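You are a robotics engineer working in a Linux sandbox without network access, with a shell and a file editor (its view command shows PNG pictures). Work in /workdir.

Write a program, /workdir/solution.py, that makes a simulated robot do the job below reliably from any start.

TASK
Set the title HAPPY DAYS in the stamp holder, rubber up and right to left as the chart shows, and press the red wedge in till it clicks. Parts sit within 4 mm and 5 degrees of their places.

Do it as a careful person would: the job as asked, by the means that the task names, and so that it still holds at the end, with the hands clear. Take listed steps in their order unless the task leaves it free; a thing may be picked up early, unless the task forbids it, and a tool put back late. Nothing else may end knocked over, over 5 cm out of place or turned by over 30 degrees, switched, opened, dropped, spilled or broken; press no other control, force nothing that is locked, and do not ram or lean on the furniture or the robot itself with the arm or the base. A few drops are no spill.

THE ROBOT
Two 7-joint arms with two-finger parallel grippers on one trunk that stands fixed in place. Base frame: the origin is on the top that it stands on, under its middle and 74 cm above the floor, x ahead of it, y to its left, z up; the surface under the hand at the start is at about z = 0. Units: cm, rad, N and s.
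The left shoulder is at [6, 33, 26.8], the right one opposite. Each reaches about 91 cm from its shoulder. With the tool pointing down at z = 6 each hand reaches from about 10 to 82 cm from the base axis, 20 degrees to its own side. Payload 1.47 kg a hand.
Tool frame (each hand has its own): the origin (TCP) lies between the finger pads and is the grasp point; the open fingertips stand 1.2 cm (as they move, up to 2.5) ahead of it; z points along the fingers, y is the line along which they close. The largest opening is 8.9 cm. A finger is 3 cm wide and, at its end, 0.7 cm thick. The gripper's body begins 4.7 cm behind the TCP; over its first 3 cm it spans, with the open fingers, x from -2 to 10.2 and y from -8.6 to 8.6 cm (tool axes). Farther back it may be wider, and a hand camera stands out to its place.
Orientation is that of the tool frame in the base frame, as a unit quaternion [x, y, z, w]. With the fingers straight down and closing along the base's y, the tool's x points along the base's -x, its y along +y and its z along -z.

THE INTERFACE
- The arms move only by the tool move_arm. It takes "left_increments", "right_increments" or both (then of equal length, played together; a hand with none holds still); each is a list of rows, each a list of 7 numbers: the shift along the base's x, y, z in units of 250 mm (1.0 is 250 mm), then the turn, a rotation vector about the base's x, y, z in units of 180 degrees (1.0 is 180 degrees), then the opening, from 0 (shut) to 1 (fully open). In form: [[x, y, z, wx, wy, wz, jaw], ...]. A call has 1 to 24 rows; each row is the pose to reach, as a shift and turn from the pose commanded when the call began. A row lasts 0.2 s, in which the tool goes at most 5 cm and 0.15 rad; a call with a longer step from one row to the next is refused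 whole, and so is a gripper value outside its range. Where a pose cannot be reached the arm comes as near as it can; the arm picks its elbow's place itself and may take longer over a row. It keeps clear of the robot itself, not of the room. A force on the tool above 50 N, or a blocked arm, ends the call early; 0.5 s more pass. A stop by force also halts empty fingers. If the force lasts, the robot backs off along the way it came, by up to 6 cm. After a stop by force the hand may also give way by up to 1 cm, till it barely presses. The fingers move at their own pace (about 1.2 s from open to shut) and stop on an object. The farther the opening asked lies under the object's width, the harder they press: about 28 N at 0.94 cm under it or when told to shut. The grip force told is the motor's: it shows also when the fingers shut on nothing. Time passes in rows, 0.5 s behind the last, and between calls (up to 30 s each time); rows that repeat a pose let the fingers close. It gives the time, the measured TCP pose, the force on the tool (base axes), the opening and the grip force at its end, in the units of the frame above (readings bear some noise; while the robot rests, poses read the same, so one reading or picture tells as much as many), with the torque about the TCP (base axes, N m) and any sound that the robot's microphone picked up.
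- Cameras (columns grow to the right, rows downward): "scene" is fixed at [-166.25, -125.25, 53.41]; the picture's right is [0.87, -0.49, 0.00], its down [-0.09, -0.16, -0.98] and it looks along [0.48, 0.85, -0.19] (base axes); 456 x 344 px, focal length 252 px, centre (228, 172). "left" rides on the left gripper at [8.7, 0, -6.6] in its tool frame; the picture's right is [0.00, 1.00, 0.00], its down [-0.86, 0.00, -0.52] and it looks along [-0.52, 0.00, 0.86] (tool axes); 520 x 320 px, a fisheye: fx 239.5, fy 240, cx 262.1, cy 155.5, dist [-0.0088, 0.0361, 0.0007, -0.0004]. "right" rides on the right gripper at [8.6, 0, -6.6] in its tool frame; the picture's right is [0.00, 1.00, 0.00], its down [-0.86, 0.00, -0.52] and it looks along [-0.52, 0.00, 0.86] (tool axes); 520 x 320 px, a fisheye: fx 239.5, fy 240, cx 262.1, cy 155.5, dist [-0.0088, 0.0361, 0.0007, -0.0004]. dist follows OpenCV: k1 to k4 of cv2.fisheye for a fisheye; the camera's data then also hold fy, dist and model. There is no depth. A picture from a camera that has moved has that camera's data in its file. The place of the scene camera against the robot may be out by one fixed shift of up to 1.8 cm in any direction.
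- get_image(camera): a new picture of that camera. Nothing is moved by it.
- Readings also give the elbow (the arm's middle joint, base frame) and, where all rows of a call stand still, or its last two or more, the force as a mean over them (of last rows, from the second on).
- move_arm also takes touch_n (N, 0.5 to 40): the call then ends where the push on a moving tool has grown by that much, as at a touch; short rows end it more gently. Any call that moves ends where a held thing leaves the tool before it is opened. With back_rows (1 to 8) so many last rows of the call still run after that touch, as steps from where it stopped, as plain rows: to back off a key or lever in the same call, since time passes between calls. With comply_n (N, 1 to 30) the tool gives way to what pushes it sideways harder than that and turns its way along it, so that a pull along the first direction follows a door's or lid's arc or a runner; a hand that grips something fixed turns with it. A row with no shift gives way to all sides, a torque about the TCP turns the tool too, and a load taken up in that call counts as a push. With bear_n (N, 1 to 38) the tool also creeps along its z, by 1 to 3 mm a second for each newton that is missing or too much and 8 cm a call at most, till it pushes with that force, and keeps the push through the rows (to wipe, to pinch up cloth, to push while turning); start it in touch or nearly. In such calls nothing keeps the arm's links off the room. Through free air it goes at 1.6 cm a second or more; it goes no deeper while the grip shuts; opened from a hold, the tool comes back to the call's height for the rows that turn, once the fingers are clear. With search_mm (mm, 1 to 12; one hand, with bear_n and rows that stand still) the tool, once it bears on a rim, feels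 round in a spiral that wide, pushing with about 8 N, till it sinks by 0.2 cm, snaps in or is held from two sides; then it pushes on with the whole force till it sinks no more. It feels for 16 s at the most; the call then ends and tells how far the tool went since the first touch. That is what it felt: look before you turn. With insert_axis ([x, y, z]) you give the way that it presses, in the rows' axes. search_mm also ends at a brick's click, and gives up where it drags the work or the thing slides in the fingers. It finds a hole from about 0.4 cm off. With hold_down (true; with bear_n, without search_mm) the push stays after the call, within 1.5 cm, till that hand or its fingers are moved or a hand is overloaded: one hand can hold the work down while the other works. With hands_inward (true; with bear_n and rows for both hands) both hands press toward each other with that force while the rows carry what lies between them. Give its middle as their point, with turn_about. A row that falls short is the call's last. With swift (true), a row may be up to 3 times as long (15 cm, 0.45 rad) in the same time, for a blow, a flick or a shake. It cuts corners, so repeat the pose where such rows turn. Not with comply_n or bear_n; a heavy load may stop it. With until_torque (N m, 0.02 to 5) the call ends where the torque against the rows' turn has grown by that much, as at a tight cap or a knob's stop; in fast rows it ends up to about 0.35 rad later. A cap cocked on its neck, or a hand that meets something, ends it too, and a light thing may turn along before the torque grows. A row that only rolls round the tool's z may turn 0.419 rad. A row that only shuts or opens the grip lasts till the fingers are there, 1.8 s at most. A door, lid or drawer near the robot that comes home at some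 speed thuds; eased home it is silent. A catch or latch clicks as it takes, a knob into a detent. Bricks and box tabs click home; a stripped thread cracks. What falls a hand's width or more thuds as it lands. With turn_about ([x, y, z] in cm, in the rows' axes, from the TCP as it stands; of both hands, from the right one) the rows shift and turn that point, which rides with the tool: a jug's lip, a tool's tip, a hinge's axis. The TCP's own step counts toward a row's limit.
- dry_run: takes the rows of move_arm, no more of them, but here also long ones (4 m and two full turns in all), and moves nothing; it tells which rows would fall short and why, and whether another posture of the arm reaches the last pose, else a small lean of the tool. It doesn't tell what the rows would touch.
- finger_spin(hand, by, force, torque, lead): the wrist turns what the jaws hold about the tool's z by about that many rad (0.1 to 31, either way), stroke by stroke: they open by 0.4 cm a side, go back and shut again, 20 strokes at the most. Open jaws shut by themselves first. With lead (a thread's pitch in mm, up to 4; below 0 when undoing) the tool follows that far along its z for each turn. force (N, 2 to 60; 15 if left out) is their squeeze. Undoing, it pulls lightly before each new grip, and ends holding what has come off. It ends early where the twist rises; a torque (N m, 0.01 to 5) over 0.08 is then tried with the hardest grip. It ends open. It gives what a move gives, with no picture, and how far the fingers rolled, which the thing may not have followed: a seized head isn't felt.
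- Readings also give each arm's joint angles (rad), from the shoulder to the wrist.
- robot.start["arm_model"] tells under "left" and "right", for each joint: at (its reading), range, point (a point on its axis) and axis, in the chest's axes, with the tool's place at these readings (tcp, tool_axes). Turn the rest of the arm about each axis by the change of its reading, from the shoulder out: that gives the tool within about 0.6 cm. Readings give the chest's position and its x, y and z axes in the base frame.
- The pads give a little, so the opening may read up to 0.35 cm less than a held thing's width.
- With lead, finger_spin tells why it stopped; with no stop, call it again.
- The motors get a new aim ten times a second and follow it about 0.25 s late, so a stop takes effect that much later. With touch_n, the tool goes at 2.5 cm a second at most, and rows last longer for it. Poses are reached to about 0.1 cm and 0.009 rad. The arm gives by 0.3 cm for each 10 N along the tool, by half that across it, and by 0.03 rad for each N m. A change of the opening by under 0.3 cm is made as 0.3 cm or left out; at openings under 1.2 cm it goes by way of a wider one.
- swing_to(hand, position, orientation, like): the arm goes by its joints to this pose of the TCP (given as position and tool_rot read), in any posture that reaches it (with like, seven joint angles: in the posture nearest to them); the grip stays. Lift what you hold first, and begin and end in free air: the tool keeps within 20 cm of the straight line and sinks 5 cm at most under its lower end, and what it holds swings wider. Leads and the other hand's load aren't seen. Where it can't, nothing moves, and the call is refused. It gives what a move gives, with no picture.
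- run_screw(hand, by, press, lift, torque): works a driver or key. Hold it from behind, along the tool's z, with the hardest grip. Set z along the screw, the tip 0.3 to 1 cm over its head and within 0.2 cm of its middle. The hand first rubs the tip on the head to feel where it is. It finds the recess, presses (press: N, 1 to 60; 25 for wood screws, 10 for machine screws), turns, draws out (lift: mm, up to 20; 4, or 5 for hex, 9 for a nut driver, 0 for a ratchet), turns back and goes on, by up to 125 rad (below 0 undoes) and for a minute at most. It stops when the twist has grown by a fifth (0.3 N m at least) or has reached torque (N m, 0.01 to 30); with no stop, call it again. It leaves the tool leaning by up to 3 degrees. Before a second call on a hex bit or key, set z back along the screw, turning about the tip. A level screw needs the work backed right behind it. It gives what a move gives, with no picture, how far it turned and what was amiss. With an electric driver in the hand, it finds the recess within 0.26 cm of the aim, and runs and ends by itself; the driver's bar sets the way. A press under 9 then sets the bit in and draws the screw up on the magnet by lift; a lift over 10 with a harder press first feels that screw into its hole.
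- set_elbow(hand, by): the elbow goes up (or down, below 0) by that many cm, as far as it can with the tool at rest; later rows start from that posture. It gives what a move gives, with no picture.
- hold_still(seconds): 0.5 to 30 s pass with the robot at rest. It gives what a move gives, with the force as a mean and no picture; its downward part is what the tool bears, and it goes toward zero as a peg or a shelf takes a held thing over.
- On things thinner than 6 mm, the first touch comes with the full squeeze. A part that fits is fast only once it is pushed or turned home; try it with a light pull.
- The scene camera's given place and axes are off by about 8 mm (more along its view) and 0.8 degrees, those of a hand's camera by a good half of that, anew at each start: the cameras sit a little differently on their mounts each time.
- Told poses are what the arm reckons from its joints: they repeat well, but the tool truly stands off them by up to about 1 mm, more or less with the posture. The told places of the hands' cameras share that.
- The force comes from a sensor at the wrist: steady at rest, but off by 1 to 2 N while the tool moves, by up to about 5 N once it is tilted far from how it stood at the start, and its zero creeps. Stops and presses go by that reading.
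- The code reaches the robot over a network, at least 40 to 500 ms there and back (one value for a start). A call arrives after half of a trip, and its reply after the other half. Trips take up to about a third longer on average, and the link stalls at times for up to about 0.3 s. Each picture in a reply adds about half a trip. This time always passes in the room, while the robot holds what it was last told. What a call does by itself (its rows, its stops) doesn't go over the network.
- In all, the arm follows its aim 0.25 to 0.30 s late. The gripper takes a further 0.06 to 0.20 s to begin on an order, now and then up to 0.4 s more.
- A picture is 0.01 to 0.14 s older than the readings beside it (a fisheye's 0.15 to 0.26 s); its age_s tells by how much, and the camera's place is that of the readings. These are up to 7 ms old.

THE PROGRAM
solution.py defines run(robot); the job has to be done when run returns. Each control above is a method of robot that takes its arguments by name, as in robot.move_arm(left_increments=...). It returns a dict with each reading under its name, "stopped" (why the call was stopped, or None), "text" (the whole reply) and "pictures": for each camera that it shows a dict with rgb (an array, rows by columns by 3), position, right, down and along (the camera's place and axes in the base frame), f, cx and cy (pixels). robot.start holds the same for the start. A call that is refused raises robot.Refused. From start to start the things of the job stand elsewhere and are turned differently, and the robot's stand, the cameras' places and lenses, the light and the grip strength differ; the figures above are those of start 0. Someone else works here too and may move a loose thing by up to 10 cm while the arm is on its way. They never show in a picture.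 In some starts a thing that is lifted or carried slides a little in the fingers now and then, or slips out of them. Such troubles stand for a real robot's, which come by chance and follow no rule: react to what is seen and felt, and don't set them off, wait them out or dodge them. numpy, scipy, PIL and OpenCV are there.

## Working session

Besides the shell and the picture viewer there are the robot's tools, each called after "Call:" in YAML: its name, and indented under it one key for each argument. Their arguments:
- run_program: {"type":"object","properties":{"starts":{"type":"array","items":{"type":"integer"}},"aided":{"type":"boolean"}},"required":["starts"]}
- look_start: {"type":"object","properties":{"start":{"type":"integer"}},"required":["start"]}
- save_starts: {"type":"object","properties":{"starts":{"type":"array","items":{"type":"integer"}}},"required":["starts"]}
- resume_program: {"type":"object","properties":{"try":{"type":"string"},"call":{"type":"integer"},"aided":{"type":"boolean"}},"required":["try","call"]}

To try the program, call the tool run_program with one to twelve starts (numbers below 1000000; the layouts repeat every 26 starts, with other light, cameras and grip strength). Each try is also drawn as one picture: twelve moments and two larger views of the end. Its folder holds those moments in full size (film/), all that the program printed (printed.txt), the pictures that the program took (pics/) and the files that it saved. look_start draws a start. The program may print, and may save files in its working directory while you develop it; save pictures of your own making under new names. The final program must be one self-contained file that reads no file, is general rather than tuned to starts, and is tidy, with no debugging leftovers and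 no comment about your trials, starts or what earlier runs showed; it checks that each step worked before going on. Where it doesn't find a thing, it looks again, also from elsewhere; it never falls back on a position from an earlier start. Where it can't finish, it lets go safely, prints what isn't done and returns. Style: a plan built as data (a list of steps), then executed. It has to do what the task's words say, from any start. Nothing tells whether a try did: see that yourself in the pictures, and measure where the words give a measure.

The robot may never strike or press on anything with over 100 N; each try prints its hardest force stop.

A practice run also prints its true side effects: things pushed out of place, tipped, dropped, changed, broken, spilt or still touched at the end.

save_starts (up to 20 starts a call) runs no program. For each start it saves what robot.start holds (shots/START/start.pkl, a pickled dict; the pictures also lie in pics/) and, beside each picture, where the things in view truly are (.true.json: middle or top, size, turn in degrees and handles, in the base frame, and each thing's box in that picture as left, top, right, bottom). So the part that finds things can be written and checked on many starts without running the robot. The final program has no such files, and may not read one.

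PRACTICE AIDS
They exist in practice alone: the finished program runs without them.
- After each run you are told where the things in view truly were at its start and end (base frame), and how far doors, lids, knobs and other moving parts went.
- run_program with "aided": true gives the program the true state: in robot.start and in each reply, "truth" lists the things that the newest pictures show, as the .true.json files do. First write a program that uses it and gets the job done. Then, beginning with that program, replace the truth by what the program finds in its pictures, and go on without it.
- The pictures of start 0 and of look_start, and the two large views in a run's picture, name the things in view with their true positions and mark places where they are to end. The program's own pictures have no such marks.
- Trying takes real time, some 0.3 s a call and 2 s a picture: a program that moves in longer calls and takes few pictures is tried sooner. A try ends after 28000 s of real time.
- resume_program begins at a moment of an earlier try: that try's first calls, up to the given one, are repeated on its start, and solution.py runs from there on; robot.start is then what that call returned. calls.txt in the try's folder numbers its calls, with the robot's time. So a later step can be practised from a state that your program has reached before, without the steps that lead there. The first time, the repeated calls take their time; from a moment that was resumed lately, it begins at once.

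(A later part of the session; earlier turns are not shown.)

```bash
cd /workdir && cat src/f_plan.py; cat src/z_dev.py; cat src/b_kin.py
```

```text
# ---------------------------------------------------------------- planning

BASE_RADIUS, MAST_RADIUS = 7.8, 7.0
ENTRY_GAP = 0.6
HOVER = 4.0
PARKED = {"left": 100, "right": -165}


def skin(low, high, step):
    points = lattice(*[np.linspace(a, b, int(np.ceil((b - a) / step)) + 1) for a, b in zip(low, high)])
    return points[(np.isclose(points, low) | np.isclose(points, high)).any(1)]


@lru_cache(maxsize=None)
def hand_points(opening):
    """Points on the hand and wrist in the tool frame, and the room that each of them needs."""
    wide = min(opening / 2 + 5.6, 8.6)
    groups = [(skin(*box, step), need) for box, (step, need)
              in zip(finger_boxes(opening), 2 * [(0.38, 0.12), (0.5, 0.15), (1.0, 0.3), (1.3, 0.4)])]
    groups += [(skin(*box, 1.3), 0.6) for box in (((-1.2, -wide, -11), (1.2, wide, -5.5)),
                                                  ((6.0, -2.5, -9), (10.2, 2.5, -4.7)),
                                                  ((3.0, -2.5, -14), (10.0, 2.5, -9)))]
    ring = np.array([turn("z", angle)[:, 0] for angle in range(0, 360, 20)])
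    groups += [(ring * (4.2 if back < 15 else 5.0) - back * UP, 0.6) for back in np.arange(7.7, 32, 2.0)]
    return np.vstack([points for points, _ in groups]), np.concatenate([np.full(len(p), need) for p, need in groups])


@dataclass
class Move:
    """One hand takes a part at pick and sets it down so that it has the pose goal."""

    hand: str
    part: Part
    pick: np.ndarray
    width: float
    opening: float
    goal: np.ndarray = None

    @property
    def place(self):
        return self.goal @ inv(self.part.pose) @ self.pick


def slot_pose(holder, index):
    """Where the part with this number belongs, counted from the holder's right end."""
    if index < len(TITLE):
        return holder @ pose((CHANNEL_HALF[0] - STAMP[0] * (index + 0.5), 0, FLOOR_Z - MAT_Z + STAMP[2] / 2))
    return holder @ pose((-STAMP[0] * index / 2, 0, FLOOR_Z - MAT_Z + WEDGE[2] / 2))


def entry_pose(holder, index):
    """Where it is lowered: a stamp goes in clear of its neighbour and is then slid home."""
    return slot_pose(holder, index) @ pose((-ENTRY_GAP if index < len(TITLE) else 0, 0, 0))


def in_place(t, slot):
    return apart(t[:3, 3], slot[:3, 3]) < 0.35 and t[:3, 0] @ slot[:3, 0] > np.cos(np.radians(5))


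def row_grasps(part):
    """Grips from above that leave the face toward the neighbour in the row free: (cost, pick, width, opening)."""
    width, depth = part.size[1], 1.35 if part.name == "wedge" else 1.45
    tcp = (part.size[0] / 2 - 0.2 - PAD_HALF, 0, part.size[2] / 2 - depth + tip_ahead(width))
    return [(cost, part.pose @ pose(tcp, tool_rot(yaw)), width, width + spare)
            for yaw in (0, 180) for cost, spare in ((0.0, 1.2), (0.8, 0.7))]


def any_grasps(part, pitches=(0, 12, -12, -22, -28, 25, 40, 55, 66), offsets=(0, 0.5, -0.5, 1, -1, 1.5, -1.5)):
    """Grips across either level axis of a part, at many leans and offsets: (cost, pick, width, opening)."""
    *level, vertical = np.argsort(np.abs(part.pose[2, :3]))
    down = -part.pose[:3, vertical] * np.sign(part.pose[2, vertical])
    top = part.at - down * part.size[vertical] / 2
    for axis, sign in itertools.product(level, (1, -1)):
        across, width = sign * part.pose[:3, axis], part.size[axis]
        square = np.array([np.cross(across, down), across, down]).T
        face = apply(part.pose, lattice(*[[0] if k == axis else np.arange(0.05, size, 0.1) - size / 2
                                          for k, size in enumerate(part.size)]))
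        for pitch, offset, short in itertools.product(pitches, offsets, (0.0, 0.5)):
            rot = square @ turn("y", pitch)
            depth = min(1.5, part.size[vertical] - 0.25 - PAD_HALF * abs(np.sin(np.radians(pitch)))) - short
            pick = pose(top + square @ (offset, 0, depth) - tip_ahead(width) * rot[:, 2], rot)
            on_pad = apply(inv(pick), face)
            area = 0.01 * ((np.abs(on_pad[:, 0]) < PAD_HALF) & (on_pad[:, 2] < tip_ahead(width))).sum()
            if area > 0.8:
                cost = abs(pitch) / 60 + abs(offset) / 5 + max(0.0, 2.6 - area) + 3 * abs(across[2])
                yield from ((cost + extra, pick, width, width + spare) for extra, spare in ((0.0, 1.2), (0.8, 0.7)))


def view_pose(target, distance, yaw, pitch):
    """The tool pose from which its camera looks straight at a point."""
    rot = tool_rot(yaw, pitch)
    return pose(np.asarray(target) - rot @ (distance * CAMERA_ALONG + CAMERA_AT), rot)


class Bench:
    """What is known of the bench, and which poses of the hands are safe on it."""

    def __init__(self, arms):
        self.arms, self.fixtures = arms, None
        self.parts, self.row, self.barred = [], [], []
        self.columns = [(arm.shoulder[:2], BASE_RADIUS) for arm in arms.values()] + [(np.zeros(2), MAST_RADIUS)]
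        self.shoulder = {hand: solid(pose(arm.shoulder, turn("z", PARKED[hand] + 100)), (0, -5, -6), (12, 5, 6))
                         for hand, arm in arms.items()}

    def merge(self, seen):
        """Take newly seen parts in, in place of known ones that they contradict."""
        for part in seen:
            there = [old for old in self.parts if overlaps(part, [old.solid]) or part.name == old.name == "wedge"]
            if not any(old.checked and old.name == part.name and np.linalg.norm(old.at - part.at) < 0.4 for old in there):
                self.parts = [old for old in self.parts if old not in there] + [part]

    def solids(self, *without):
        """Everything to keep off; before the first look, a slab as high as anything on the bench."""
        if self.fixtures is None:
            return [solid(np.eye(4), (0, -99, -9), (99, 99, 14.5))]
        around = [solid(np.eye(4), (-99, -99, -9), (99, 99, 0)), solid(self.fixtures["board"], (-99, 25.5, -9), (99, 99, 99))]
        loose = [part.solid for part in self.parts + self.row if part not in without]
        return around + fixture_solids(self.fixtures) + loose

    def room(self, tool, opening, solids, load=(), off_robot=0.0):
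        """The spare room in cm around a hand, and around points of a load given in its frame."""
        points, need = hand_points(round(float(opening), 1))
        points, need = apply(tool, np.vstack([points, *load])), np.r_[need, np.zeros(len(load))]
        off_columns = min(np.hypot(*(points[:, :2] - at).T).min() - radius for at, radius in self.columns)
        return min((distances(points, solids) - need).min(), off_columns - off_robot)

    def posture(self, hand, tool):
        """Joint angles for a tool pose that keep the forearm's end off the robot and the bench, or None."""
        for q in self.arms[hand].postures(tool):
            wrist = self.arms[hand].forward(q)[1][5]
            if wrist[2] > 8.5 and all(apart(wrist, at) > radius + 4.5 or wrist[2] > 42 for at, radius in self.columns):
                return q
        return None

    def strain(self, hand, tool):
        """A cost for working cramped or stretched."""
        reach = apart(tool[:3, 3] - 24 * tool[:3, 2], self.arms[hand].shoulder)
        return max(0.0, (22 - reach) / 10, (reach - 63) / 10)

    def workable(self, hand, tool):
        if any(hand == other and apart(tool[:3, 3], t[:3, 3]) < 2 and np.linalg.norm(angle_of(tool[:3, :3] @ t[:3, :3].T)) < 0.08
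               for other, t in self.barred):
            return False
        return all(distances(apply(t, hand_points(OPEN)[0]), [self.shoulder[OTHER[hand]]]).min() > 0.6
                   and self.posture(hand, t) is not None for t in (tool, shifted(tool, HOVER * UP)))

    def fits(self, tool, opening, solids):
        return all(self.room(shifted(tool, up * UP), opening, solids) > 0 for up in (0, HOVER))

    def plan(self, part, grasps, goals, active):
        """The safest move that takes a part by one of the grasps to one of the goals, or None."""
        if not goals:
            return None
        solids, options = self.solids(part), []
        for cost, pick, width, opening in grasps:
            place = Move(None, part, pick, width, opening, goals[0]).place
            if place[2, 2] < -0.25 and self.room(place, opening, [solid(np.eye(4), (-99, -99, -9), (99, 99, MAT_Z))]) > 0.1:
                room = self.room(pick, opening, solids)
                options += [(cost + 4 * max(0.0, 0.35 - room) + self.strain(hand, pick) + 0.3 * (hand != active),
                             Move(hand, part, pick, width, opening)) for hand in HANDS if room > 0]
        for _, move in sorted(options, key=lambda option: option[0]):
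            if self.fits(move.pick, move.opening, solids) and self.workable(move.hand, move.pick) and self.aim(move, goals):
                return move
        return None

    def aim(self, move, goals):
        """Give a move the first of the goals at which its hand has room."""
        solids = self.solids(move.part)
        for move.goal in goals:
            if self.fits(move.place, move.opening, solids) and self.workable(move.hand, move.place):
                return True
        return False

    def spots(self, part, rot):
        """Poses for a part at free places on the mat, the nearest first."""
        board = self.fixtures["board"]
        places = apply(board, lattice(np.arange(-38, 39, 2), np.arange(-12.5, 8, 2), [0.6]))
        others = [box for box in self.solids(part) if box[0][2, 3] > MAT_Z]
        free = (distances(places, others, 9.0) > 4.4) & (distances(places, fixture_solids(self.fixtures)[:1], 9.0) > 8.5)
        places = [place for place in places[free] if all(apart(place, at) > 25 for at, _ in self.columns)]
        chosen = []
        for place in sorted(places, key=lambda place: apart(place, part.at)):
            if all(apart(place, other) > 3.5 for other in chosen):
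                chosen.append(place)
        poses = [resting(part.size, place, turn("z", yaw) @ rot, MAT_Z)
                 for place in chosen[:8] for yaw in sorted(range(-135, 181, 45), key=abs)]
        solids = self.solids(part)
        return [t for t in poses if self.handy(Part(part.name, t), solids)]

    def handy(self, part, solids):
        """Whether a part could be gripped with ease for the row or, if it lies, for standing it up."""
        grasps = row_grasps(part) if part.upright else any_grasps(part, (-22,), (0,))
        return any(pick[:3, 2] @ part.pose[:3, 2] < -0.3 and self.room(pick, opening, solids) > 0.1
                   and any(self.strain(hand, pick) == 0 and self.workable(hand, pick) for hand in HANDS)
                   for _, pick, width, opening in grasps if opening > width + 1)

    def to_row(self, part, active):
        """The move that puts a part next in the row, if it can be taken for that as it stands."""
        if not (part.upright and part.sure):
            return None
        return self.plan(part, row_grasps(part), [entry_pose(self.fixtures["holder"], len(self.row))], active)

    def to_spot(self, part, active):
        """The move to a free place that leaves a part upright, or else as near to it as can be."""
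        grasps = list(any_grasps(part))
        sides = sorted([*np.eye(3), *-np.eye(3)], key=lambda side: -part.pose[2, :3] @ side)[:5]
        if part.sure and not part.upright:
            sides = sorted((side for side in sides if side[2] >= 0), key=lambda side: -side[2])
        else:
            sides = sides[:1]
        moves = (self.plan(part, grasps, self.spots(part, tipped_up(part.pose[:3, :3], side)), active) for side in sides)
        return next(filter(None, moves), None)

    def in_the_way(self):
        """Loose parts in the holder's channel, or so near it that the fingers would meet them."""
        lane = solid(self.fixtures["holder"], (-12, -2.8, 1.2), (12, 2.8, 9))
        return [part for part in self.parts if distances(apply(part.pose, skin(-part.size / 2, part.size / 2, 0.6)), [lane]).min() < 0]

    def in_the_open(self, hand, q):
        """A posture like q, but with the hand upright on a ring about the shoulder where it can swing and turn."""
        arm = self.arms[hand]
        now = arm.forward(q)[0][:3, 3]
        ring = [arm.shoulder + turn("z", angle) @ (35, 0, 0) for angle in range(-165, 166, 5)]
        at = min((at for at in ring if apart(at, (0, 0)) > 24), key=lambda at: apart(at, now))
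        tool = pose((*at[:2], max(now[2], 21)), tool_rot(heading(arm.shoulder - at)))
        return np.r_[next(arm.postures(tool), q)[:6], np.clip(q[6], -ROLL_LIMIT, ROLL_LIMIT)]

    def viewpoint(self, target, distance, yaw, active):
        """A hand and a tool pose for looking at a point, toward yaw as nearly as can be; or None."""
        solids = self.solids()
        hands = sorted(HANDS, key=lambda hand: hand != active)
        choices = itertools.product(hands, (0, 20, -20, 40, -40, 65, -65, 90, -90), (-14, -4, 8, 20))
        for hand, off, pitch in sorted(choices, key=lambda c: 50 * (c[0] != active) + abs(c[1]) + 1.5 * c[2]):
            tool = view_pose(target, distance, yaw + off, pitch)
            if self.room(tool, OPEN, solids, off_robot=2.0) > 1.0 and self.workable(hand, tool):
                return hand, tool
        return None


import pickle, sys, time, builtins, traceback
np.set_printoptions(precision=2, suppress=True, linewidth=200, legacy='1.25')
LAST = {}; SHOTS = []; _log = open('log.txt', 'w'); NOW = [0]
def log(*a, quiet=False):
    _log.write(('   . ' if quiet else '') + f'[{NOW[0]:.0f}s #{len(SHOTS) - 1}] ' + ' '.join(str(x) for x in a) + '\n'); _log.flush()
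def print(*a):
    builtins.print(f'[{NOW[0]:.0f}s]', *a); log('PRINT', *a)
def trace(rig, r):
    NOW[0] = r['time_s']; h = rig.active
    log(sys._getframe(2).f_code.co_name, h[0], r[h + '_position'], 'F', r[h + '_contact_force'], 'w', r[h + '_width'], 'q', [round(a, 1) for a in r[h + '_joint angles']], (r['stopped'] or '')[:150], r.get('heard') or '', quiet=True)
def keep(rig, view, reply):
    p = dict(reply['pictures'][view.hand]); p['png'] = cv2.imencode('.png', np.asarray(p.pop('rgb'), np.uint8))[1]
    p.update(tag=sys._getframe(2).f_code.co_name, hand=view.hand, tcp=view.tool, width=view.opening, truth=reply.get('truth'), time=NOW[0],
             load=rig.load and (rig.load.name, rig.load.pose), parts=[(q.name, q.pose, q.sure, q.checked) for q in rig.bench.parts], row=[(q.name, q.pose) for q in rig.bench.row])
    SHOTS.append(p); LAST['rig'] = rig
def versus(name, t):
    c = [q for q in SHOTS[-1]['truth'] or [] if ('stamp' in q['name'][5:] or q['name'] == 'red wedge') and np.linalg.norm(t[:3, 3] - q['centre']) < 1.5]
    return [('TRUE', q['name'], (q['centre'] - t[:3, 3]).round(2).tolist(), round((q['yaw'] - heading(t[:3, 0]) + 180) % 360 - 180), q['tilt']) for q in c]
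_run = run
def run(robot):
    try: _run(robot)
    except Exception: log(traceback.format_exc()); raise
    finally:
        log('END cpu', round(time.process_time()))
        if 'rig' in LAST: pickle.dump(dict(shots=SHOTS, mounts=LAST['rig'].mounts, fixtures=LAST['rig'].bench.fixtures), open('run.pkl', 'wb'))

# -------------------------------------------------------------- kinematics

ROLL_LIMIT = 2.84


class Arm:
    """The joint chain of one arm, for choosing postures with the elbow up."""

    def __init__(self, model, chest):
        self.at = np.array(model["at"])
        self.range = np.array(model["range"])
        self.points = apply(chest, model["point"])
        self.axes = unit(np.array(model["axis"]) @ chest[:3, :3].T)
        self.tool = chest @ pose(model["tcp"], Rotation.from_matrix(np.array(model["tool_axes"]).T).as_matrix())
        self.shoulder = self.points[0]

    def forward(self, q):
        rot, shift = np.eye(3), np.zeros(3)
        points, axes = np.empty((7, 3)), np.empty((7, 3))
        for i in range(7):
            points[i], axes[i] = rot @ self.points[i] + shift, rot @ self.axes[i]
            rot = rot @ rotvec(self.axes[i] * (q[i] - self.at[i]))
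            shift = points[i] - rot @ self.points[i]
        return pose(shift, rot) @ self.tool, points, axes

    def solve(self, target, seed):
        """Joint angles for a tool pose, with the upper arm's twist kept as in seed."""
        q, free = np.array(seed, float), [0, 1, 3, 4, 5, 6]
        for _ in range(40):
            tool, points, axes = self.forward(q)
            miss = np.r_[(target[:3, 3] - tool[:3, 3]) / 30, cv2.Rodrigues(target[:3, :3] @ tool[:3, :3].T)[0][:, 0]]
            if np.abs(miss).max() < 5e-4:
                return q
            jac = np.vstack([np.cross(axes, tool[:3, 3] - points).T / 30, axes.T])[:, free]
            step = np.linalg.solve(jac.T @ jac + 1e-4 * np.eye(6), jac.T @ miss)
            q[free] += step * min(1.0, 0.4 / np.abs(step).max())
        return None

    def margin(self, q):
        return float(np.minimum(q - self.range[:, 0], self.range[:, 1] - q).min())

    def postures(self, target):
        """Postures that reach a pose, the most natural one first."""
        seed = np.array([0.0, 0.0, 0.0, 1.9, 0.0, 1.24, 0.0])
        wrist = target[:3, 3] - 24 * target[:3, 2]
        swing = heading(wrist - self.shoulder) - heading(self.forward(seed)[0][:3, 3] - self.shoulder)
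        seed[0] = np.radians(swing) * np.sign(self.axes[0, 2])
        tool, _, axes = self.forward(seed)
        seed[6] = np.radians(heading(target[:3, 1]) - heading(tool[:3, 1])) * np.sign(axes[6, 2])
        for twist in (0.0, 0.35, -0.35, 0.7, -0.7):
            seed[2] = twist
            q = self.solve(target, seed)
            if q is not None:
                q[[4, 6]] = (q[[4, 6]] + np.pi) % (2 * np.pi) - np.pi
                if self.margin(q) > 0.12 and abs(q[6]) < ROLL_LIMIT:
                    yield q
```

```bash
cd /workdir && ls runs/016_start5 | head -20; grep -n "" runs/016_start5/log.txt | awk -F: '$1>0' | grep -n -B14 -A14 "stopped on its way" | head -70 | cut -c1-330
```

```text
calls.txt
film
film.png
log.txt
pics
printed.txt
run.pkl
solution.py
290-290:   . [484s #45] travel r [25.68, 13.2, 35.92] F [0.2, 0.3, -0.2] w 3.51 q [1.1, 0.1, 0.1, 1.6, -0.0, 1.5, 1.4]  
291-291:[484s #45] refused 32 True it found no way there; nothing moved [18.17 28.56 32.  ] -182 [ 1.38  0.61  0.    0.92 -0.    1.61  1.4 ] right hand would fall short: row 3, 4, 5 (row 3: the arm would meet the other arm; short by 0.4 cm and 0.0 rad; no clear posture reaches the last pose from here)
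292-292:[484s #45] PRINT A: no clear way for the arm
293-293:[484s #45] PICK ? right [16.67 28.6   0.9 ] w 3.3 open 4.5 pitch 66 goal [40.6 37.   2.3]
294-294:   . [487s #45] set_jaws r [25.71, 13.15, 35.94] F [0.2, 0.5, -0.1] w 4.53 q [1.1, 0.1, 0.1, 1.6, -0.0, 1.5, 1.4]  
295-295:   . [490s #45] travel r [26.8, 30.2, 14.58] F [0.1, 0.6, 0.4] w 4.53 q [1.0, 0.5, 0.2, 1.9, -0.1, 0.2, 0.6]  
296-296:[490s #45] refused 0 False it found no way there; nothing moved [16.64 27.36  6.62] -92 [ 0.98  0.85  0.35  2.24 -0.21 -1.01 -0.26] every row is in reach
297-297:   . [492s #45] travel r [26.06, -4.36, 21.05] F [-0.3, 0.3, -0.2] w 4.53 q [0.9, -0.4, 0.0, 2.5, 0.0, 1.1, 0.6]  
298-298:   . [494s #45] travel r [26.11, -4.36, 21.02] F [0.2, 0.5, 0.3] w 4.53 q [0.9, -0.4, 0.0, 2.5, 0.0, 1.1, -0.3]  
299-299:   . [496s #45] travel r [27.8, 17.99, 11.69] F [-0.4, 0.4, 0.7] w 4.53 q [1.0, 0.2, 0.1, 2.4, -0.1, 0.0, -0.3]  
300-300:[496s #45] refused 0 True it found no way there; nothing moved [16.64 27.36  6.62] -92 [ 0.98  0.85  0.35  2.24 -0.21 -1.01 -0.26] every row is in reach
301-301:   . [498s #45] glide r [27.79, 18.01, 12.98] F [-0.5, 0.7, 0.4] w 4.53 q [1.0, 0.2, 0.2, 2.4, -0.1, 0.1, -0.3]  
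302-302:   . [500s #45] travel r [16.64, 27.39, 12.97] F [-0.8, 0.5, 1.4] w 4.53 q [1.0, 0.6, 0.4, 2.3, -0.2, -0.9, -0.2]  
303-303:   . [501s #45] glide r [16.64, 27.34, 9.74] F [-0.6, 0.8, 1.2] w 4.53 q [1.0, 0.7, 0.3, 2.3, -0.2, -1.0, -0.2]  
304:304:[501s #45] PRINT A: the arm was stopped on its way
305-305:   . [503s #45] glide r [16.67, 27.32, 11.96] F [-0.7, 0.9, 1.2] w 4.53 q [1.0, 0.7, 0.4, 2.3, -0.2, -0.9, -0.2]  
306-306:[503s #45] PICK ? right [16.67 28.6   0.9 ] w 3.3 open 4.5 pitch 66 goal [40.6 37.   2.3]
307-307:[503s #45] refused 0 False it found no way there; nothing moved [16.64 27.36  6.62] -92 [ 0.98  0.85  0.35  2.24 -0.21 -1.01 -0.26] right hand would fall short: row 1, 2, 3 (row 1: the arm would meet the robot's body; short by 0.4 cm and 0.0 rad; no clear posture reaches the last pose from here; it does with the tool tur
308-308:   . [507s #45] travel r [27.67, 16.85, 14.03] F [-0.6, 0.9, 0.4] w 4.53 q [1.0, 0.1, 0.2, 2.4, -0.1, 0.1, -0.2]  
309-309:   . [509s #45] travel r [26.11, -4.35, 21.05] F [-0.7, 0.3, 0.2] w 4.53 q [0.9, -0.4, 0.0, 2.5, 0.0, 1.0, -0.2]  
310-310:   . [510s #45] travel r [26.12, -4.35, 21.03] F [-0.1, 0.4, 0.2] w 4.53 q [0.9, -0.4, 0.0, 2.5, 0.0, 1.1, -0.3]  
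311-311:   . [512s #45] travel r [27.82, 18.02, 11.73] F [-0.3, 1.1, 0.8] w 4.53 q [1.0, 0.2, 0.2, 2.4, -0.1, 0.0, -0.3]  
312-312:[512s #45] refused 0 True it found no way there; nothing moved [16.64 27.36  6.62] -92 [ 0.98  0.85  0.35  2.24 -0.21 -1.01 -0.26] every row is in reach
313-313:   . [514s #45] glide r [27.75, 17.95, 12.92] F [-0.2, 0.8, 0.4] w 4.53 q [1.0, 0.2, 0.2, 2.4, -0.1, 0.1, -0.3]  
314-314:   . [516s #45] travel r [16.6, 27.38, 13.03] F [-0.6, 0.8, 1.3] w 4.53 q [1.0, 0.6, 0.4, 2.3, -0.2, -0.9, -0.2]  
315-315:   . [518s #45] glide r [16.65, 27.32, 9.66] F [-0.6, 0.8, 1.2] w 4.53 q [1.0, 0.7, 0.3, 2.3, -0.2, -1.0, -0.2]  
316:316:[518s #45] PRINT A: the arm was stopped on its way
317-317:   . [519s #45] glide r [16.63, 27.3, 11.98] F [-0.7, 0.8, 1.0] w 4.53 q [1.0, 0.7, 0.4, 2.3, -0.2, -0.9, -0.2]  
318-318:[519s #45] PICK ? right [16.67 28.6   0.9 ] w 3.3 open 4.5 pitch 66 goal [40.6 37.   2.3]
319-319:[519s #45] refused 0 False it found no way there; nothing moved [16.64 27.36  6.62] -92 [ 0.98  0.85  0.35  2.24 -0.21 -1.01 -0.26] right hand would fall short: row 1, 2, 3 (row 1: the arm would meet the robot's body; short by 0.3 cm and 0.0 rad; no clear posture reaches the last pose from here; it does with the tool tur
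320-320:   . [523s #45] travel r [27.59, 16.77, 14.08] F [-0.6, 0.3, 0.9] w 4.53 q [1.0, 0.1, 0.2, 2.4, -0.1, 0.1, -0.2]  
321-321:   . [525s #45] travel r [26.09, -4.37, 21.05] F [0.1, 0.3, 0.0] w 4.53 q [0.9, -0.4, 0.0, 2.5, 0.0, 1.1, -0.2]  
322-322:   . [526s #45] travel r [26.11, -4.35, 21.02] F [0.2, 0.3, 0.1] w 4.53 q [0.9, -0.4, 0.0, 2.5, 0.0, 1.1, -0.3]  
323-323:   . [528s #45] travel r [27.81, 17.95, 11.65] F [-0.4, 0.6, 0.3] w 4.53 q [1.0, 0.2, 0.2, 2.4, -0.1, 0.0, -0.3]  
324-324:[528s #45] refused 0 True it found no way there; nothing moved [16.64 27.36  6.62] -92 [ 0.98  0.85  0.35  2.24 -0.21 -1.01 -0.26] every row is in reach
325-325:   . [530s #45] glide r [27.78, 17.93, 13.04] F [-0.4, 0.5, 0.6] w 4.53 q [1.0, 0.2, 0.2, 2.4, -0.1, 0.1, -0.3]  
326-326:   . [532s #45] travel r [16.71, 27.34, 12.99] F [-0.4, 0.5, 1.1] w 4.53 q [1.0, 0.6, 0.4, 2.3, -0.2, -0.9, -0.2]  
327-327:   . [534s #45] glide r [16.57, 27.38, 9.78] F [-0.4, 0.6, 1.0] w 4.53 q [1.0, 0.7, 0.4, 2.3, -0.2, -1.0, -0.2]  
328:328:[534s #45] PRINT A: the arm was stopped on its way
329-329:   . [535s #45] glide r [16.57, 27.36, 12.02] F [-0.9, 0.8, 1.5] w 4.53 q [1.0, 0.7, 0.4, 2.3, -0.2, -0.9, -0.2]  
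330-330:[535s #45] PICK ? right [16.67 28.6   0.9 ] w 3.3 open 4.5 pitch 66 goal [40.6 37.   2.3]
331-331:[535s #45] refused 0 False it found no way there; nothing moved [16.64 27.36  6.62] -92 [ 0.98  0.85  0.35  2.24 -0.21 -1.01 -0.26] right hand would fall short: row 1, 2, 3 (row 1: the arm would meet the robot's body; short by 0.3 cm and 0.0 rad; no clear posture reaches the last pose from here; it does with the tool tur
332-332:   . [539s #45] travel r [27.6, 16.83, 14.05] F [-0.3, 0.8, 0.4] w 4.53 q [1.0, 0.1, 0.2, 2.4, -0.1, 0.1, -0.2]  
333-333:   . [541s #45] travel r [26.05, -4.36, 20.97] F [-0.3, 0.4, 0.1] w 4.53 q [0.9, -0.4, 0.0, 2.5, 0.0, 1.0, -0.2]  
334-334:   . [542s #45] travel r [26.07, -4.31, 20.97] F [-0.4, 0.5, 0.3] w 4.53 q [0.9, -0.4, 0.0, 2.5, 0.0, 1.0, -0.3]  
335-335:   . [544s #45] travel r [27.79, 18.03, 11.7] F [-0.9, 0.0, 0.5] w 4.53 q [1.0, 0.2, 0.2, 2.4, -0.1, 0.0, -0.3]  
336-336:[544s #45] refused 0 True it found no way there; nothing moved [16.64 27.36  6.62] -92 [ 0.98  0.85  0.35  2.24 -0.21 -1.01 -0.26] every row is in reach
337-337:   . [546s #45] glide r [27.79, 17.95, 12.93] F [-0.4, 0.5, 0.9] w 4.53 q [1.0, 0.2, 0.2, 2.4, -0.1, 0.1, -0.3]  
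338-338:   . [548s #45] travel r [16.57, 27.38, 13.04] F [-0.7, 0.7, 1.4] w 4.53 q [1.0, 0.6, 0.4, 2.3, -0.2, -0.9, -0.2]  
339-339:   . [550s #45] glide r [16.66, 27.34, 9.69] F [-0.6, 0.6, 1.3] w 4.53 q [1.0, 0.8, 0.3, 2.3, -0.2, -1.0, -0.2]  
340:340:[550s #45] PRINT A: the arm was stopped on its way
341-341:   . [551s #45] glide r [16.67, 27.36, 11.95] F [-0.7, 0.6, 1.2] w 4.53 q [1.0, 0.7, 0.4, 2.3, -0.2, -0.9, -0.2]  
342-342:[551s #45] PICK ? right [16.67 28.6   0.9 ] w 3.3 open 4.5 pitch 66 goal [40.6 37.   2.3]
343-343:[551s #45] refused 0 False it found no way there; nothing moved [16.64 27.36  6.62] -92 [ 0.98  0.85  0.35  2.24 -0.21 -1.01 -0.26] right hand would fall short: row 1, 2, 3 (row 1: the arm would meet the robot's body; short by 0.3 cm and 0.0 rad; no clear posture reaches the last pose from here; it does with the tool tur
344-344:   . [555s #45] travel r [27.63, 16.89, 14.07] F [-0.4, 0.6, 0.9] w 4.53 q [1.0, 0.1, 0.2, 2.4, -0.1, 0.1, -0.2]  
345-345:   . [557s #45] travel r [26.07, -4.32, 20.96] F [0.1, 0.5, 0.4] w 4.53 q [0.9, -0.4, 0.0, 2.5, 0.0, 1.1, -0.2]  
346-346:   . [558s #45] travel r [26.05, -4.33, 21.0] F [-0.2, 0.4, 0.2] w 4.53 q [0.9, -0.4, 0.0, 2.5, 0.0, 1.1, -0.3]  
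347-347:   . [560s #45] travel r [27.77, 18.0, 11.68] F [-0.4, 0.2, 0.2] w 4.53 q [1.0, 0.2, 0.1, 2.4, -0.1, 0.0, -0.3]  
348-348:[560s #45] refused 0 True it found no way there; nothing moved [16.64 27.36  6.62] -92 [ 0.98  0.85  0.35  2.24 -0.21 -1.01 -0.26] every row is in reach
349-349:   . [562s #45] glide r [27.79, 17.95, 12.94] F [-0.3, 0.8, 0.8] w 4.53 q [1.0, 0.2, 0.2, 2.4, -0.1, 0.1, -0.3]  
350-350:   . [564s #45] travel r [16.55, 27.41, 13.06] F [-1.4, 1.0, 1.4] w 4.53 q [1.0, 0.6, 0.4, 2.3, -0.2, -0.9, -0.2]  
351-351:   . [565s #45] glide r [16.65, 27.32, 9.53] F [-0.8, 0.8, 1.4] w 4.53 q [1.0, 0.8, 0.3, 2.3, -0.2, -1.0, -0.2]  
352:352:[565s #45] PRINT A: the arm was stopped on its way
353-353:   . [567s #45] glide r [16.71, 27.35, 11.98] F [-0.7, 0.4, 1.5] w 4.53 q [1.0, 0.7, 0.4, 2.3, -0.2, -0.9, -0.2]  
354-354:[567s #45] PICK ? right [16.67 28.6   0.9 ] w 3.3 open 4.5 pitch 66 goal [40.6 37.   2.3]
355-355:[567s #45] refused 0 False it found no way there; nothing moved [16.64 27.36  6.62] -92 [ 0.98  0.85  0.35  2.24 -0.21 -1.01 -0.26] right hand would fall short: row 1, 2, 3 (row 1: the arm would meet the robot's body; short by 0.3 cm and 0.0 rad; no clear posture reaches the last pose from here; it does with the tool tur
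356-356:   . [571s #45] travel r [27.73, 16.79, 14.09] F [-0.6, 0.5, 0.9] w 4.53 q [1.0, 0.1, 0.2, 2.4, -0.1, 0.1, -0.2]  
357-357:   . [573s #45] travel r [26.09, -4.36, 21.03] F [0.1, 0.2, 0.1] w 4.53 q [0.9, -0.4, 0.0, 2.5, 0.0, 1.0, -0.2]  
358-358:   . [574s #45] travel r [26.1, -4.33, 21.0] F [-0.1, 0.2, 0.4] w 4.53 q [0.9, -0.4, 0.0, 2.5, 0.0, 1.1, -0.3]  
359-359:   . [576s #45] travel r [27.82, 17.96, 11.68] F [-0.7, 0.7, 0.4] w 4.53 q [1.0, 0.2, 0.2, 2.4, -0.1, 0.0, -0.3]  
```

```bash
cd /workdir && grep -v "^   \. " runs/016_start5/log.txt | grep -v refused | head -70 | cut -c1-300; grep "refused" runs/016_start5/log.txt | head -25 | cut -c1-260 | awk 'NR==1||NR==2||NR==12||NR==13||NR==14'
```

```text
[0s #-1] STEP find the holder and the parts
[59s #11] bench [('wedge', [34.3, 38.3, 3.0], 1), ('H', [32.5, 24.5, 3.0], 1), ('O', [32.5, -24.0, 3.0], 1), ('V', [25.5, 30.0, 3.0], 1), ('P', [32.5, -18.5, 3.0], 1), ('Y', [32.5, 30.0, 3.0], 1), ('*', [42.5, 24.3, 3.0], 1), ('P', [25.7, 12.0, 3.0], 1), ('A', [28.4, -15.8, 3.0], 1), ('S', [22.6, -1
[59s #11] STEP set H as number 1
[82s #13] noted [('H', [32.5, 24.5, 3.05], -87, 1.0, 1, 1)] [([-0.67, 0.0], 'H', 0.0, 0.0), ([-0.48, 0.0], 'H', 0.0, 0.0)] []
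[82s #13] PICK H right [32.5  24.5   3.05] w 2.4 open 3.6 pitch 0 goal [30.5 -5.2  4.2]
[88s #14] hover [ 0.07 -0.02  0.  ] 1.1 [('TRUE', 'letter h stamp', [-0.07, 0.02, -0.05], 0, 0)]
[97s #15] held [ 0.   -0.   -0.03] 4.1 1.19 [('TRUE', 'letter h stamp', [-0.03, 0.04, 0.0], 0, 1)]
[107s #15] lowered 0.07 push -0.1 at 30.54
[115s #16] after [0.13 0.02 0.  ] [('TRUE', 'letter h stamp', [-0.03, -0.1, 0.0], 0, 0)]
[115s #16] STEP set A as number 2
[115s #16] PICK A right [ 28.39 -15.79   3.05] w 2.4 open 3.1 pitch 0 goal [30.5 -3.4  4.2]
[121s #17] hover [0.02 0.07 0.  ] -0.2 [('TRUE', 'letter a stamp', [-0.01, -0.08, -0.05], 0, 0)]
[132s #18] held [0.   0.   0.09] -2.0 1.15 [('TRUE', 'letter a stamp', [-0.03, 0.05, 0.01], 0, 0)]
[142s #18] lowered 0.08 push -0.1 at 30.51
[149s #19] after [0.14 0.07 0.  ] [('TRUE', 'letter a stamp', [0.07, 0.0, 0.0], 0, 0)]
[149s #19] STEP set P as number 3
[149s #19] PICK P right [ 32.47 -18.51   3.05] w 2.4 open 3.6 pitch 0 goal [30.5 -1.6  4.2]
[154s #20] hover [ 0.1  -0.03  0.  ] 0.2 [('TRUE', 'letter p stamp', [-0.07, 0.04, -0.05], 0, 0)]
[162s #21] held [-0.   -0.   -0.01] -0.8 1.23 [('TRUE', 'letter p stamp', [-0.04, 0.08, -0.01], 0, 0)]
[172s #21] lowered 0.06 push 0.1 at 30.46
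[180s #22] after [0.15 0.02 0.  ] [('TRUE', 'letter p stamp', [-0.03, -0.1, 0.0], 0, 0)]
[180s #22] STEP set P as number 4
[180s #22] PICK P right [25.74 12.04  3.05] w 1.8 open 3.0 pitch 0 goal [ 24.5 -13.    3. ]
[185s #23] hover [-0.02  0.03  0.  ] -0.6 [('TRUE', 'letter p stamp', [-0.02, -0.07, -0.05], 0, 0)]
[193s #24] held [0.   0.   0.13] 1.4 1.21 [('TRUE', 'letter p stamp', [-0.01, 0.04, 0.05], 0, 0)]
[214s #26] noted [('P', [24.52, -12.95, 3.05], 74, 1.0, 1, 1)]  []
[214s #26] PICK P right [ 24.52 -12.95   3.05] w 2.4 open 3.6 pitch 0 goal [30.5  0.2  4.2]
[220s #27] hover [-0.03  0.03  0.  ] 0.1 [('TRUE', 'letter p stamp', [0.01, -0.08, -0.05], 0, 0)]
[232s #28] held [0.   0.   0.12] -0.1 1.19 [('TRUE', 'letter p stamp', [-0.01, 0.09, 0.04], 0, 1)]
[242s #28] lowered 0.05 push 0.5 at 30.46
[249s #29] after [ 0.13 -0.    0.  ] [('TRUE', 'letter p stamp', [-0.03, 0.0, 0.0], -1, 0)]
[249s #29] STEP set Y as number 5
[249s #29] PICK Y left [32.54 30.    3.05] w 2.4 open 3.6 pitch 0 goal [30.5  2.   4.2]
[276s #33] noted [('wedge', [34.24, 38.27, 2.95], 49, 1.0, 1, 0), ('*', [42.58, 24.32, 3.05], -32, 1.0, 1, 1), ('Y', [30.17, 21.52, 3.05], -54, 1.0, 1, 1), ('B', [32.52, 19.01, 3.05], -85, 1.0, 1, 1), ('V', [25.52, 30.06, 3.05], -89, 1.0, 1, 1)]  [1.4, 0.99, 0.92, 0.73, 0.46, 0.5]
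[276s #33] PRINT Y: it is no longer where it was seen
[276s #33] PICK Y left [30.17 21.52  3.05] w 2.4 open 3.6 pitch 0 goal [30.5  2.   4.2]
[285s #34] hover [-0.01  0.05  0.  ] 0.4 [('TRUE', 'letter y stamp', [-0.06, -0.08, -0.05], 0, 0)]
[293s #35] held [-0.    0.    0.01] -0.5 1.14 [('TRUE', 'letter y stamp', [-0.05, -0.08, -0.03], 0, 0)]
[303s #35] lowered 0.11 push -0.0 at 30.48
[310s #36] after [0.05 0.01 0.  ] [('TRUE', 'letter y stamp', [-0.13, 0.0, 0.0], 0, 0)]
[310s #36] STEP set * as number 6
[310s #36] PICK * left [42.51 24.27  3.05] w 2.4 open 3.6 pitch 0 goal [30.5  3.8  4.2]
[315s #37] hover [-0.02  0.08  0.  ] -0.4 [('TRUE', 'star stamp', [0.01, -0.05, -0.05], 1, 0)]
[325s #38] held [-0.    0.    0.09] 1.4 1.11 [('TRUE', 'star stamp', [-0.02, -0.05, 0.09], 0, 0)]
[335s #38] lowered 0.01 push -0.2 at 30.53
[342s #39] after [ 0.06 -0.    0.  ] [('TRUE', 'star stamp', [-0.03, -0.1, 0.0], 0, 0)]
[342s #39] STEP set D as number 7
[342s #39] PICK D left [ 32.28 -11.17   3.05] w 2.4 open 3.1 pitch 0 goal [30.5  5.6  4.2]
[347s #40] hover [ 0.14 -0.02  0.  ] -0.0 [('TRUE', 'letter d stamp', [-0.12, -0.01, -0.05], 1, 0)]
[360s #41] held [-0.    0.    0.05] -0.6 1.09 [('TRUE', 'letter d stamp', [-0.04, -0.02, -0.04], 0, 0)]
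[370s #41] lowered 0.03 push 0.1 at 30.52
[377s #42] after [0.1  0.02 0.  ] [('TRUE', 'letter d stamp', [-0.04, -0.1, 0.0], 0, 0)]
[377s #42] STEP set A as number 8
[387s #45] noted [('?', [16.67, 28.6, 0.9], -2, -0.0, 1, 1)] [([-0.91, 0.0], 'H', 0.0, 0.0)] []
[387s #45] PICK ? right [16.67 28.6   0.9 ] w 2.4 open 3.6 pitch -12 goal [30.6 25.   2.3]
[444s #45] PRINT A: no clear way for the arm
[444s #45] PICK ? right [16.67 28.6   0.9 ] w 2.4 open 3.6 pitch 0 goal [30.6 25.   2.3]
[484s #45] PRINT A: no clear way for the arm
[484s #45] PICK ? right [16.67 28.6   0.9 ] w 3.3 open 4.5 pitch 66 goal [40.6 37.   2.3]
[501s #45] PRINT A: the arm was stopped on its way
[503s #45] PICK ? right [16.67 28.6   0.9 ] w 3.3 open 4.5 pitch 66 goal [40.6 37.   2.3]
[518s #45] PRINT A: the arm was stopped on its way
[519s #45] PICK ? right [16.67 28.6   0.9 ] w 3.3 open 4.5 pitch 66 goal [40.6 37.   2.3]
[534s #45] PRINT A: the arm was stopped on its way
[535s #45] PICK ? right [16.67 28.6   0.9 ] w 3.3 open 4.5 pitch 66 goal [40.6 37.   2.3]
[550s #45] PRINT A: the arm was stopped on its way
[551s #45] PICK ? right [16.67 28.6   0.9 ] w 3.3 open 4.5 pitch 66 goal [40.6 37.   2.3]
[565s #45] PRINT A: the arm was stopped on its way
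[567s #45] PICK ? right [16.67 28.6   0.9 ] w 3.3 open 4.5 pitch 66 goal [40.6 37.   2.3]
[581s #45] PRINT A: the arm was stopped on its way
[408s #45] refused 0 True it found no way there; nothing moved [17.19 28.59  7.5 ] -182 [1.33 0.73 0.   1.44 0.24 1.03 1.22] right hand would fall short: row 5, 6 (row 5: the arm would meet the other arm; short by 0.8 cm and 0.0 rad; no clear posture reaches t
[408s #45] refused 13 False it found no way there; nothing moved [17.19 28.59 13.  ] -182 [1.32 0.66 0.   1.4  0.22 1.14 1.25] right hand would fall short: row 4, 5 (row 4: the arm would meet the other arm; short by 2.2 cm and 0.017 rad; no clear posture reach
[444s #45] refused 0 False it found no way there; nothing moved [18.17 28.56  6.79] -182 [ 1.38  0.71  0.    1.5  -0.    0.93  1.4 ] right hand would fall short: row 6, 7, 8 (row 6: the arm would meet the other arm; short by 4.1 cm and 0.035 rad; no clear post
[453s #45] refused 0 True it found no way there; nothing moved [18.17 28.56  6.79] -182 [ 1.38  0.71  0.    1.5  -0.    0.93  1.4 ] right hand would fall short: row 4, 5, 6 (row 4: the arm would meet the other arm; short by 1.9 cm and 0.017 rad; no clear postu
[453s #45] refused 13 False it found no way there; nothing moved [18.17 28.56 13.  ] -182 [ 1.38  0.63  0.    1.45 -0.    1.07  1.4 ] right hand would fall short: row 3, 4, 5 (row 3: the arm would meet the other arm; short by 0.8 cm and 0.017 rad; no clear pos
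```

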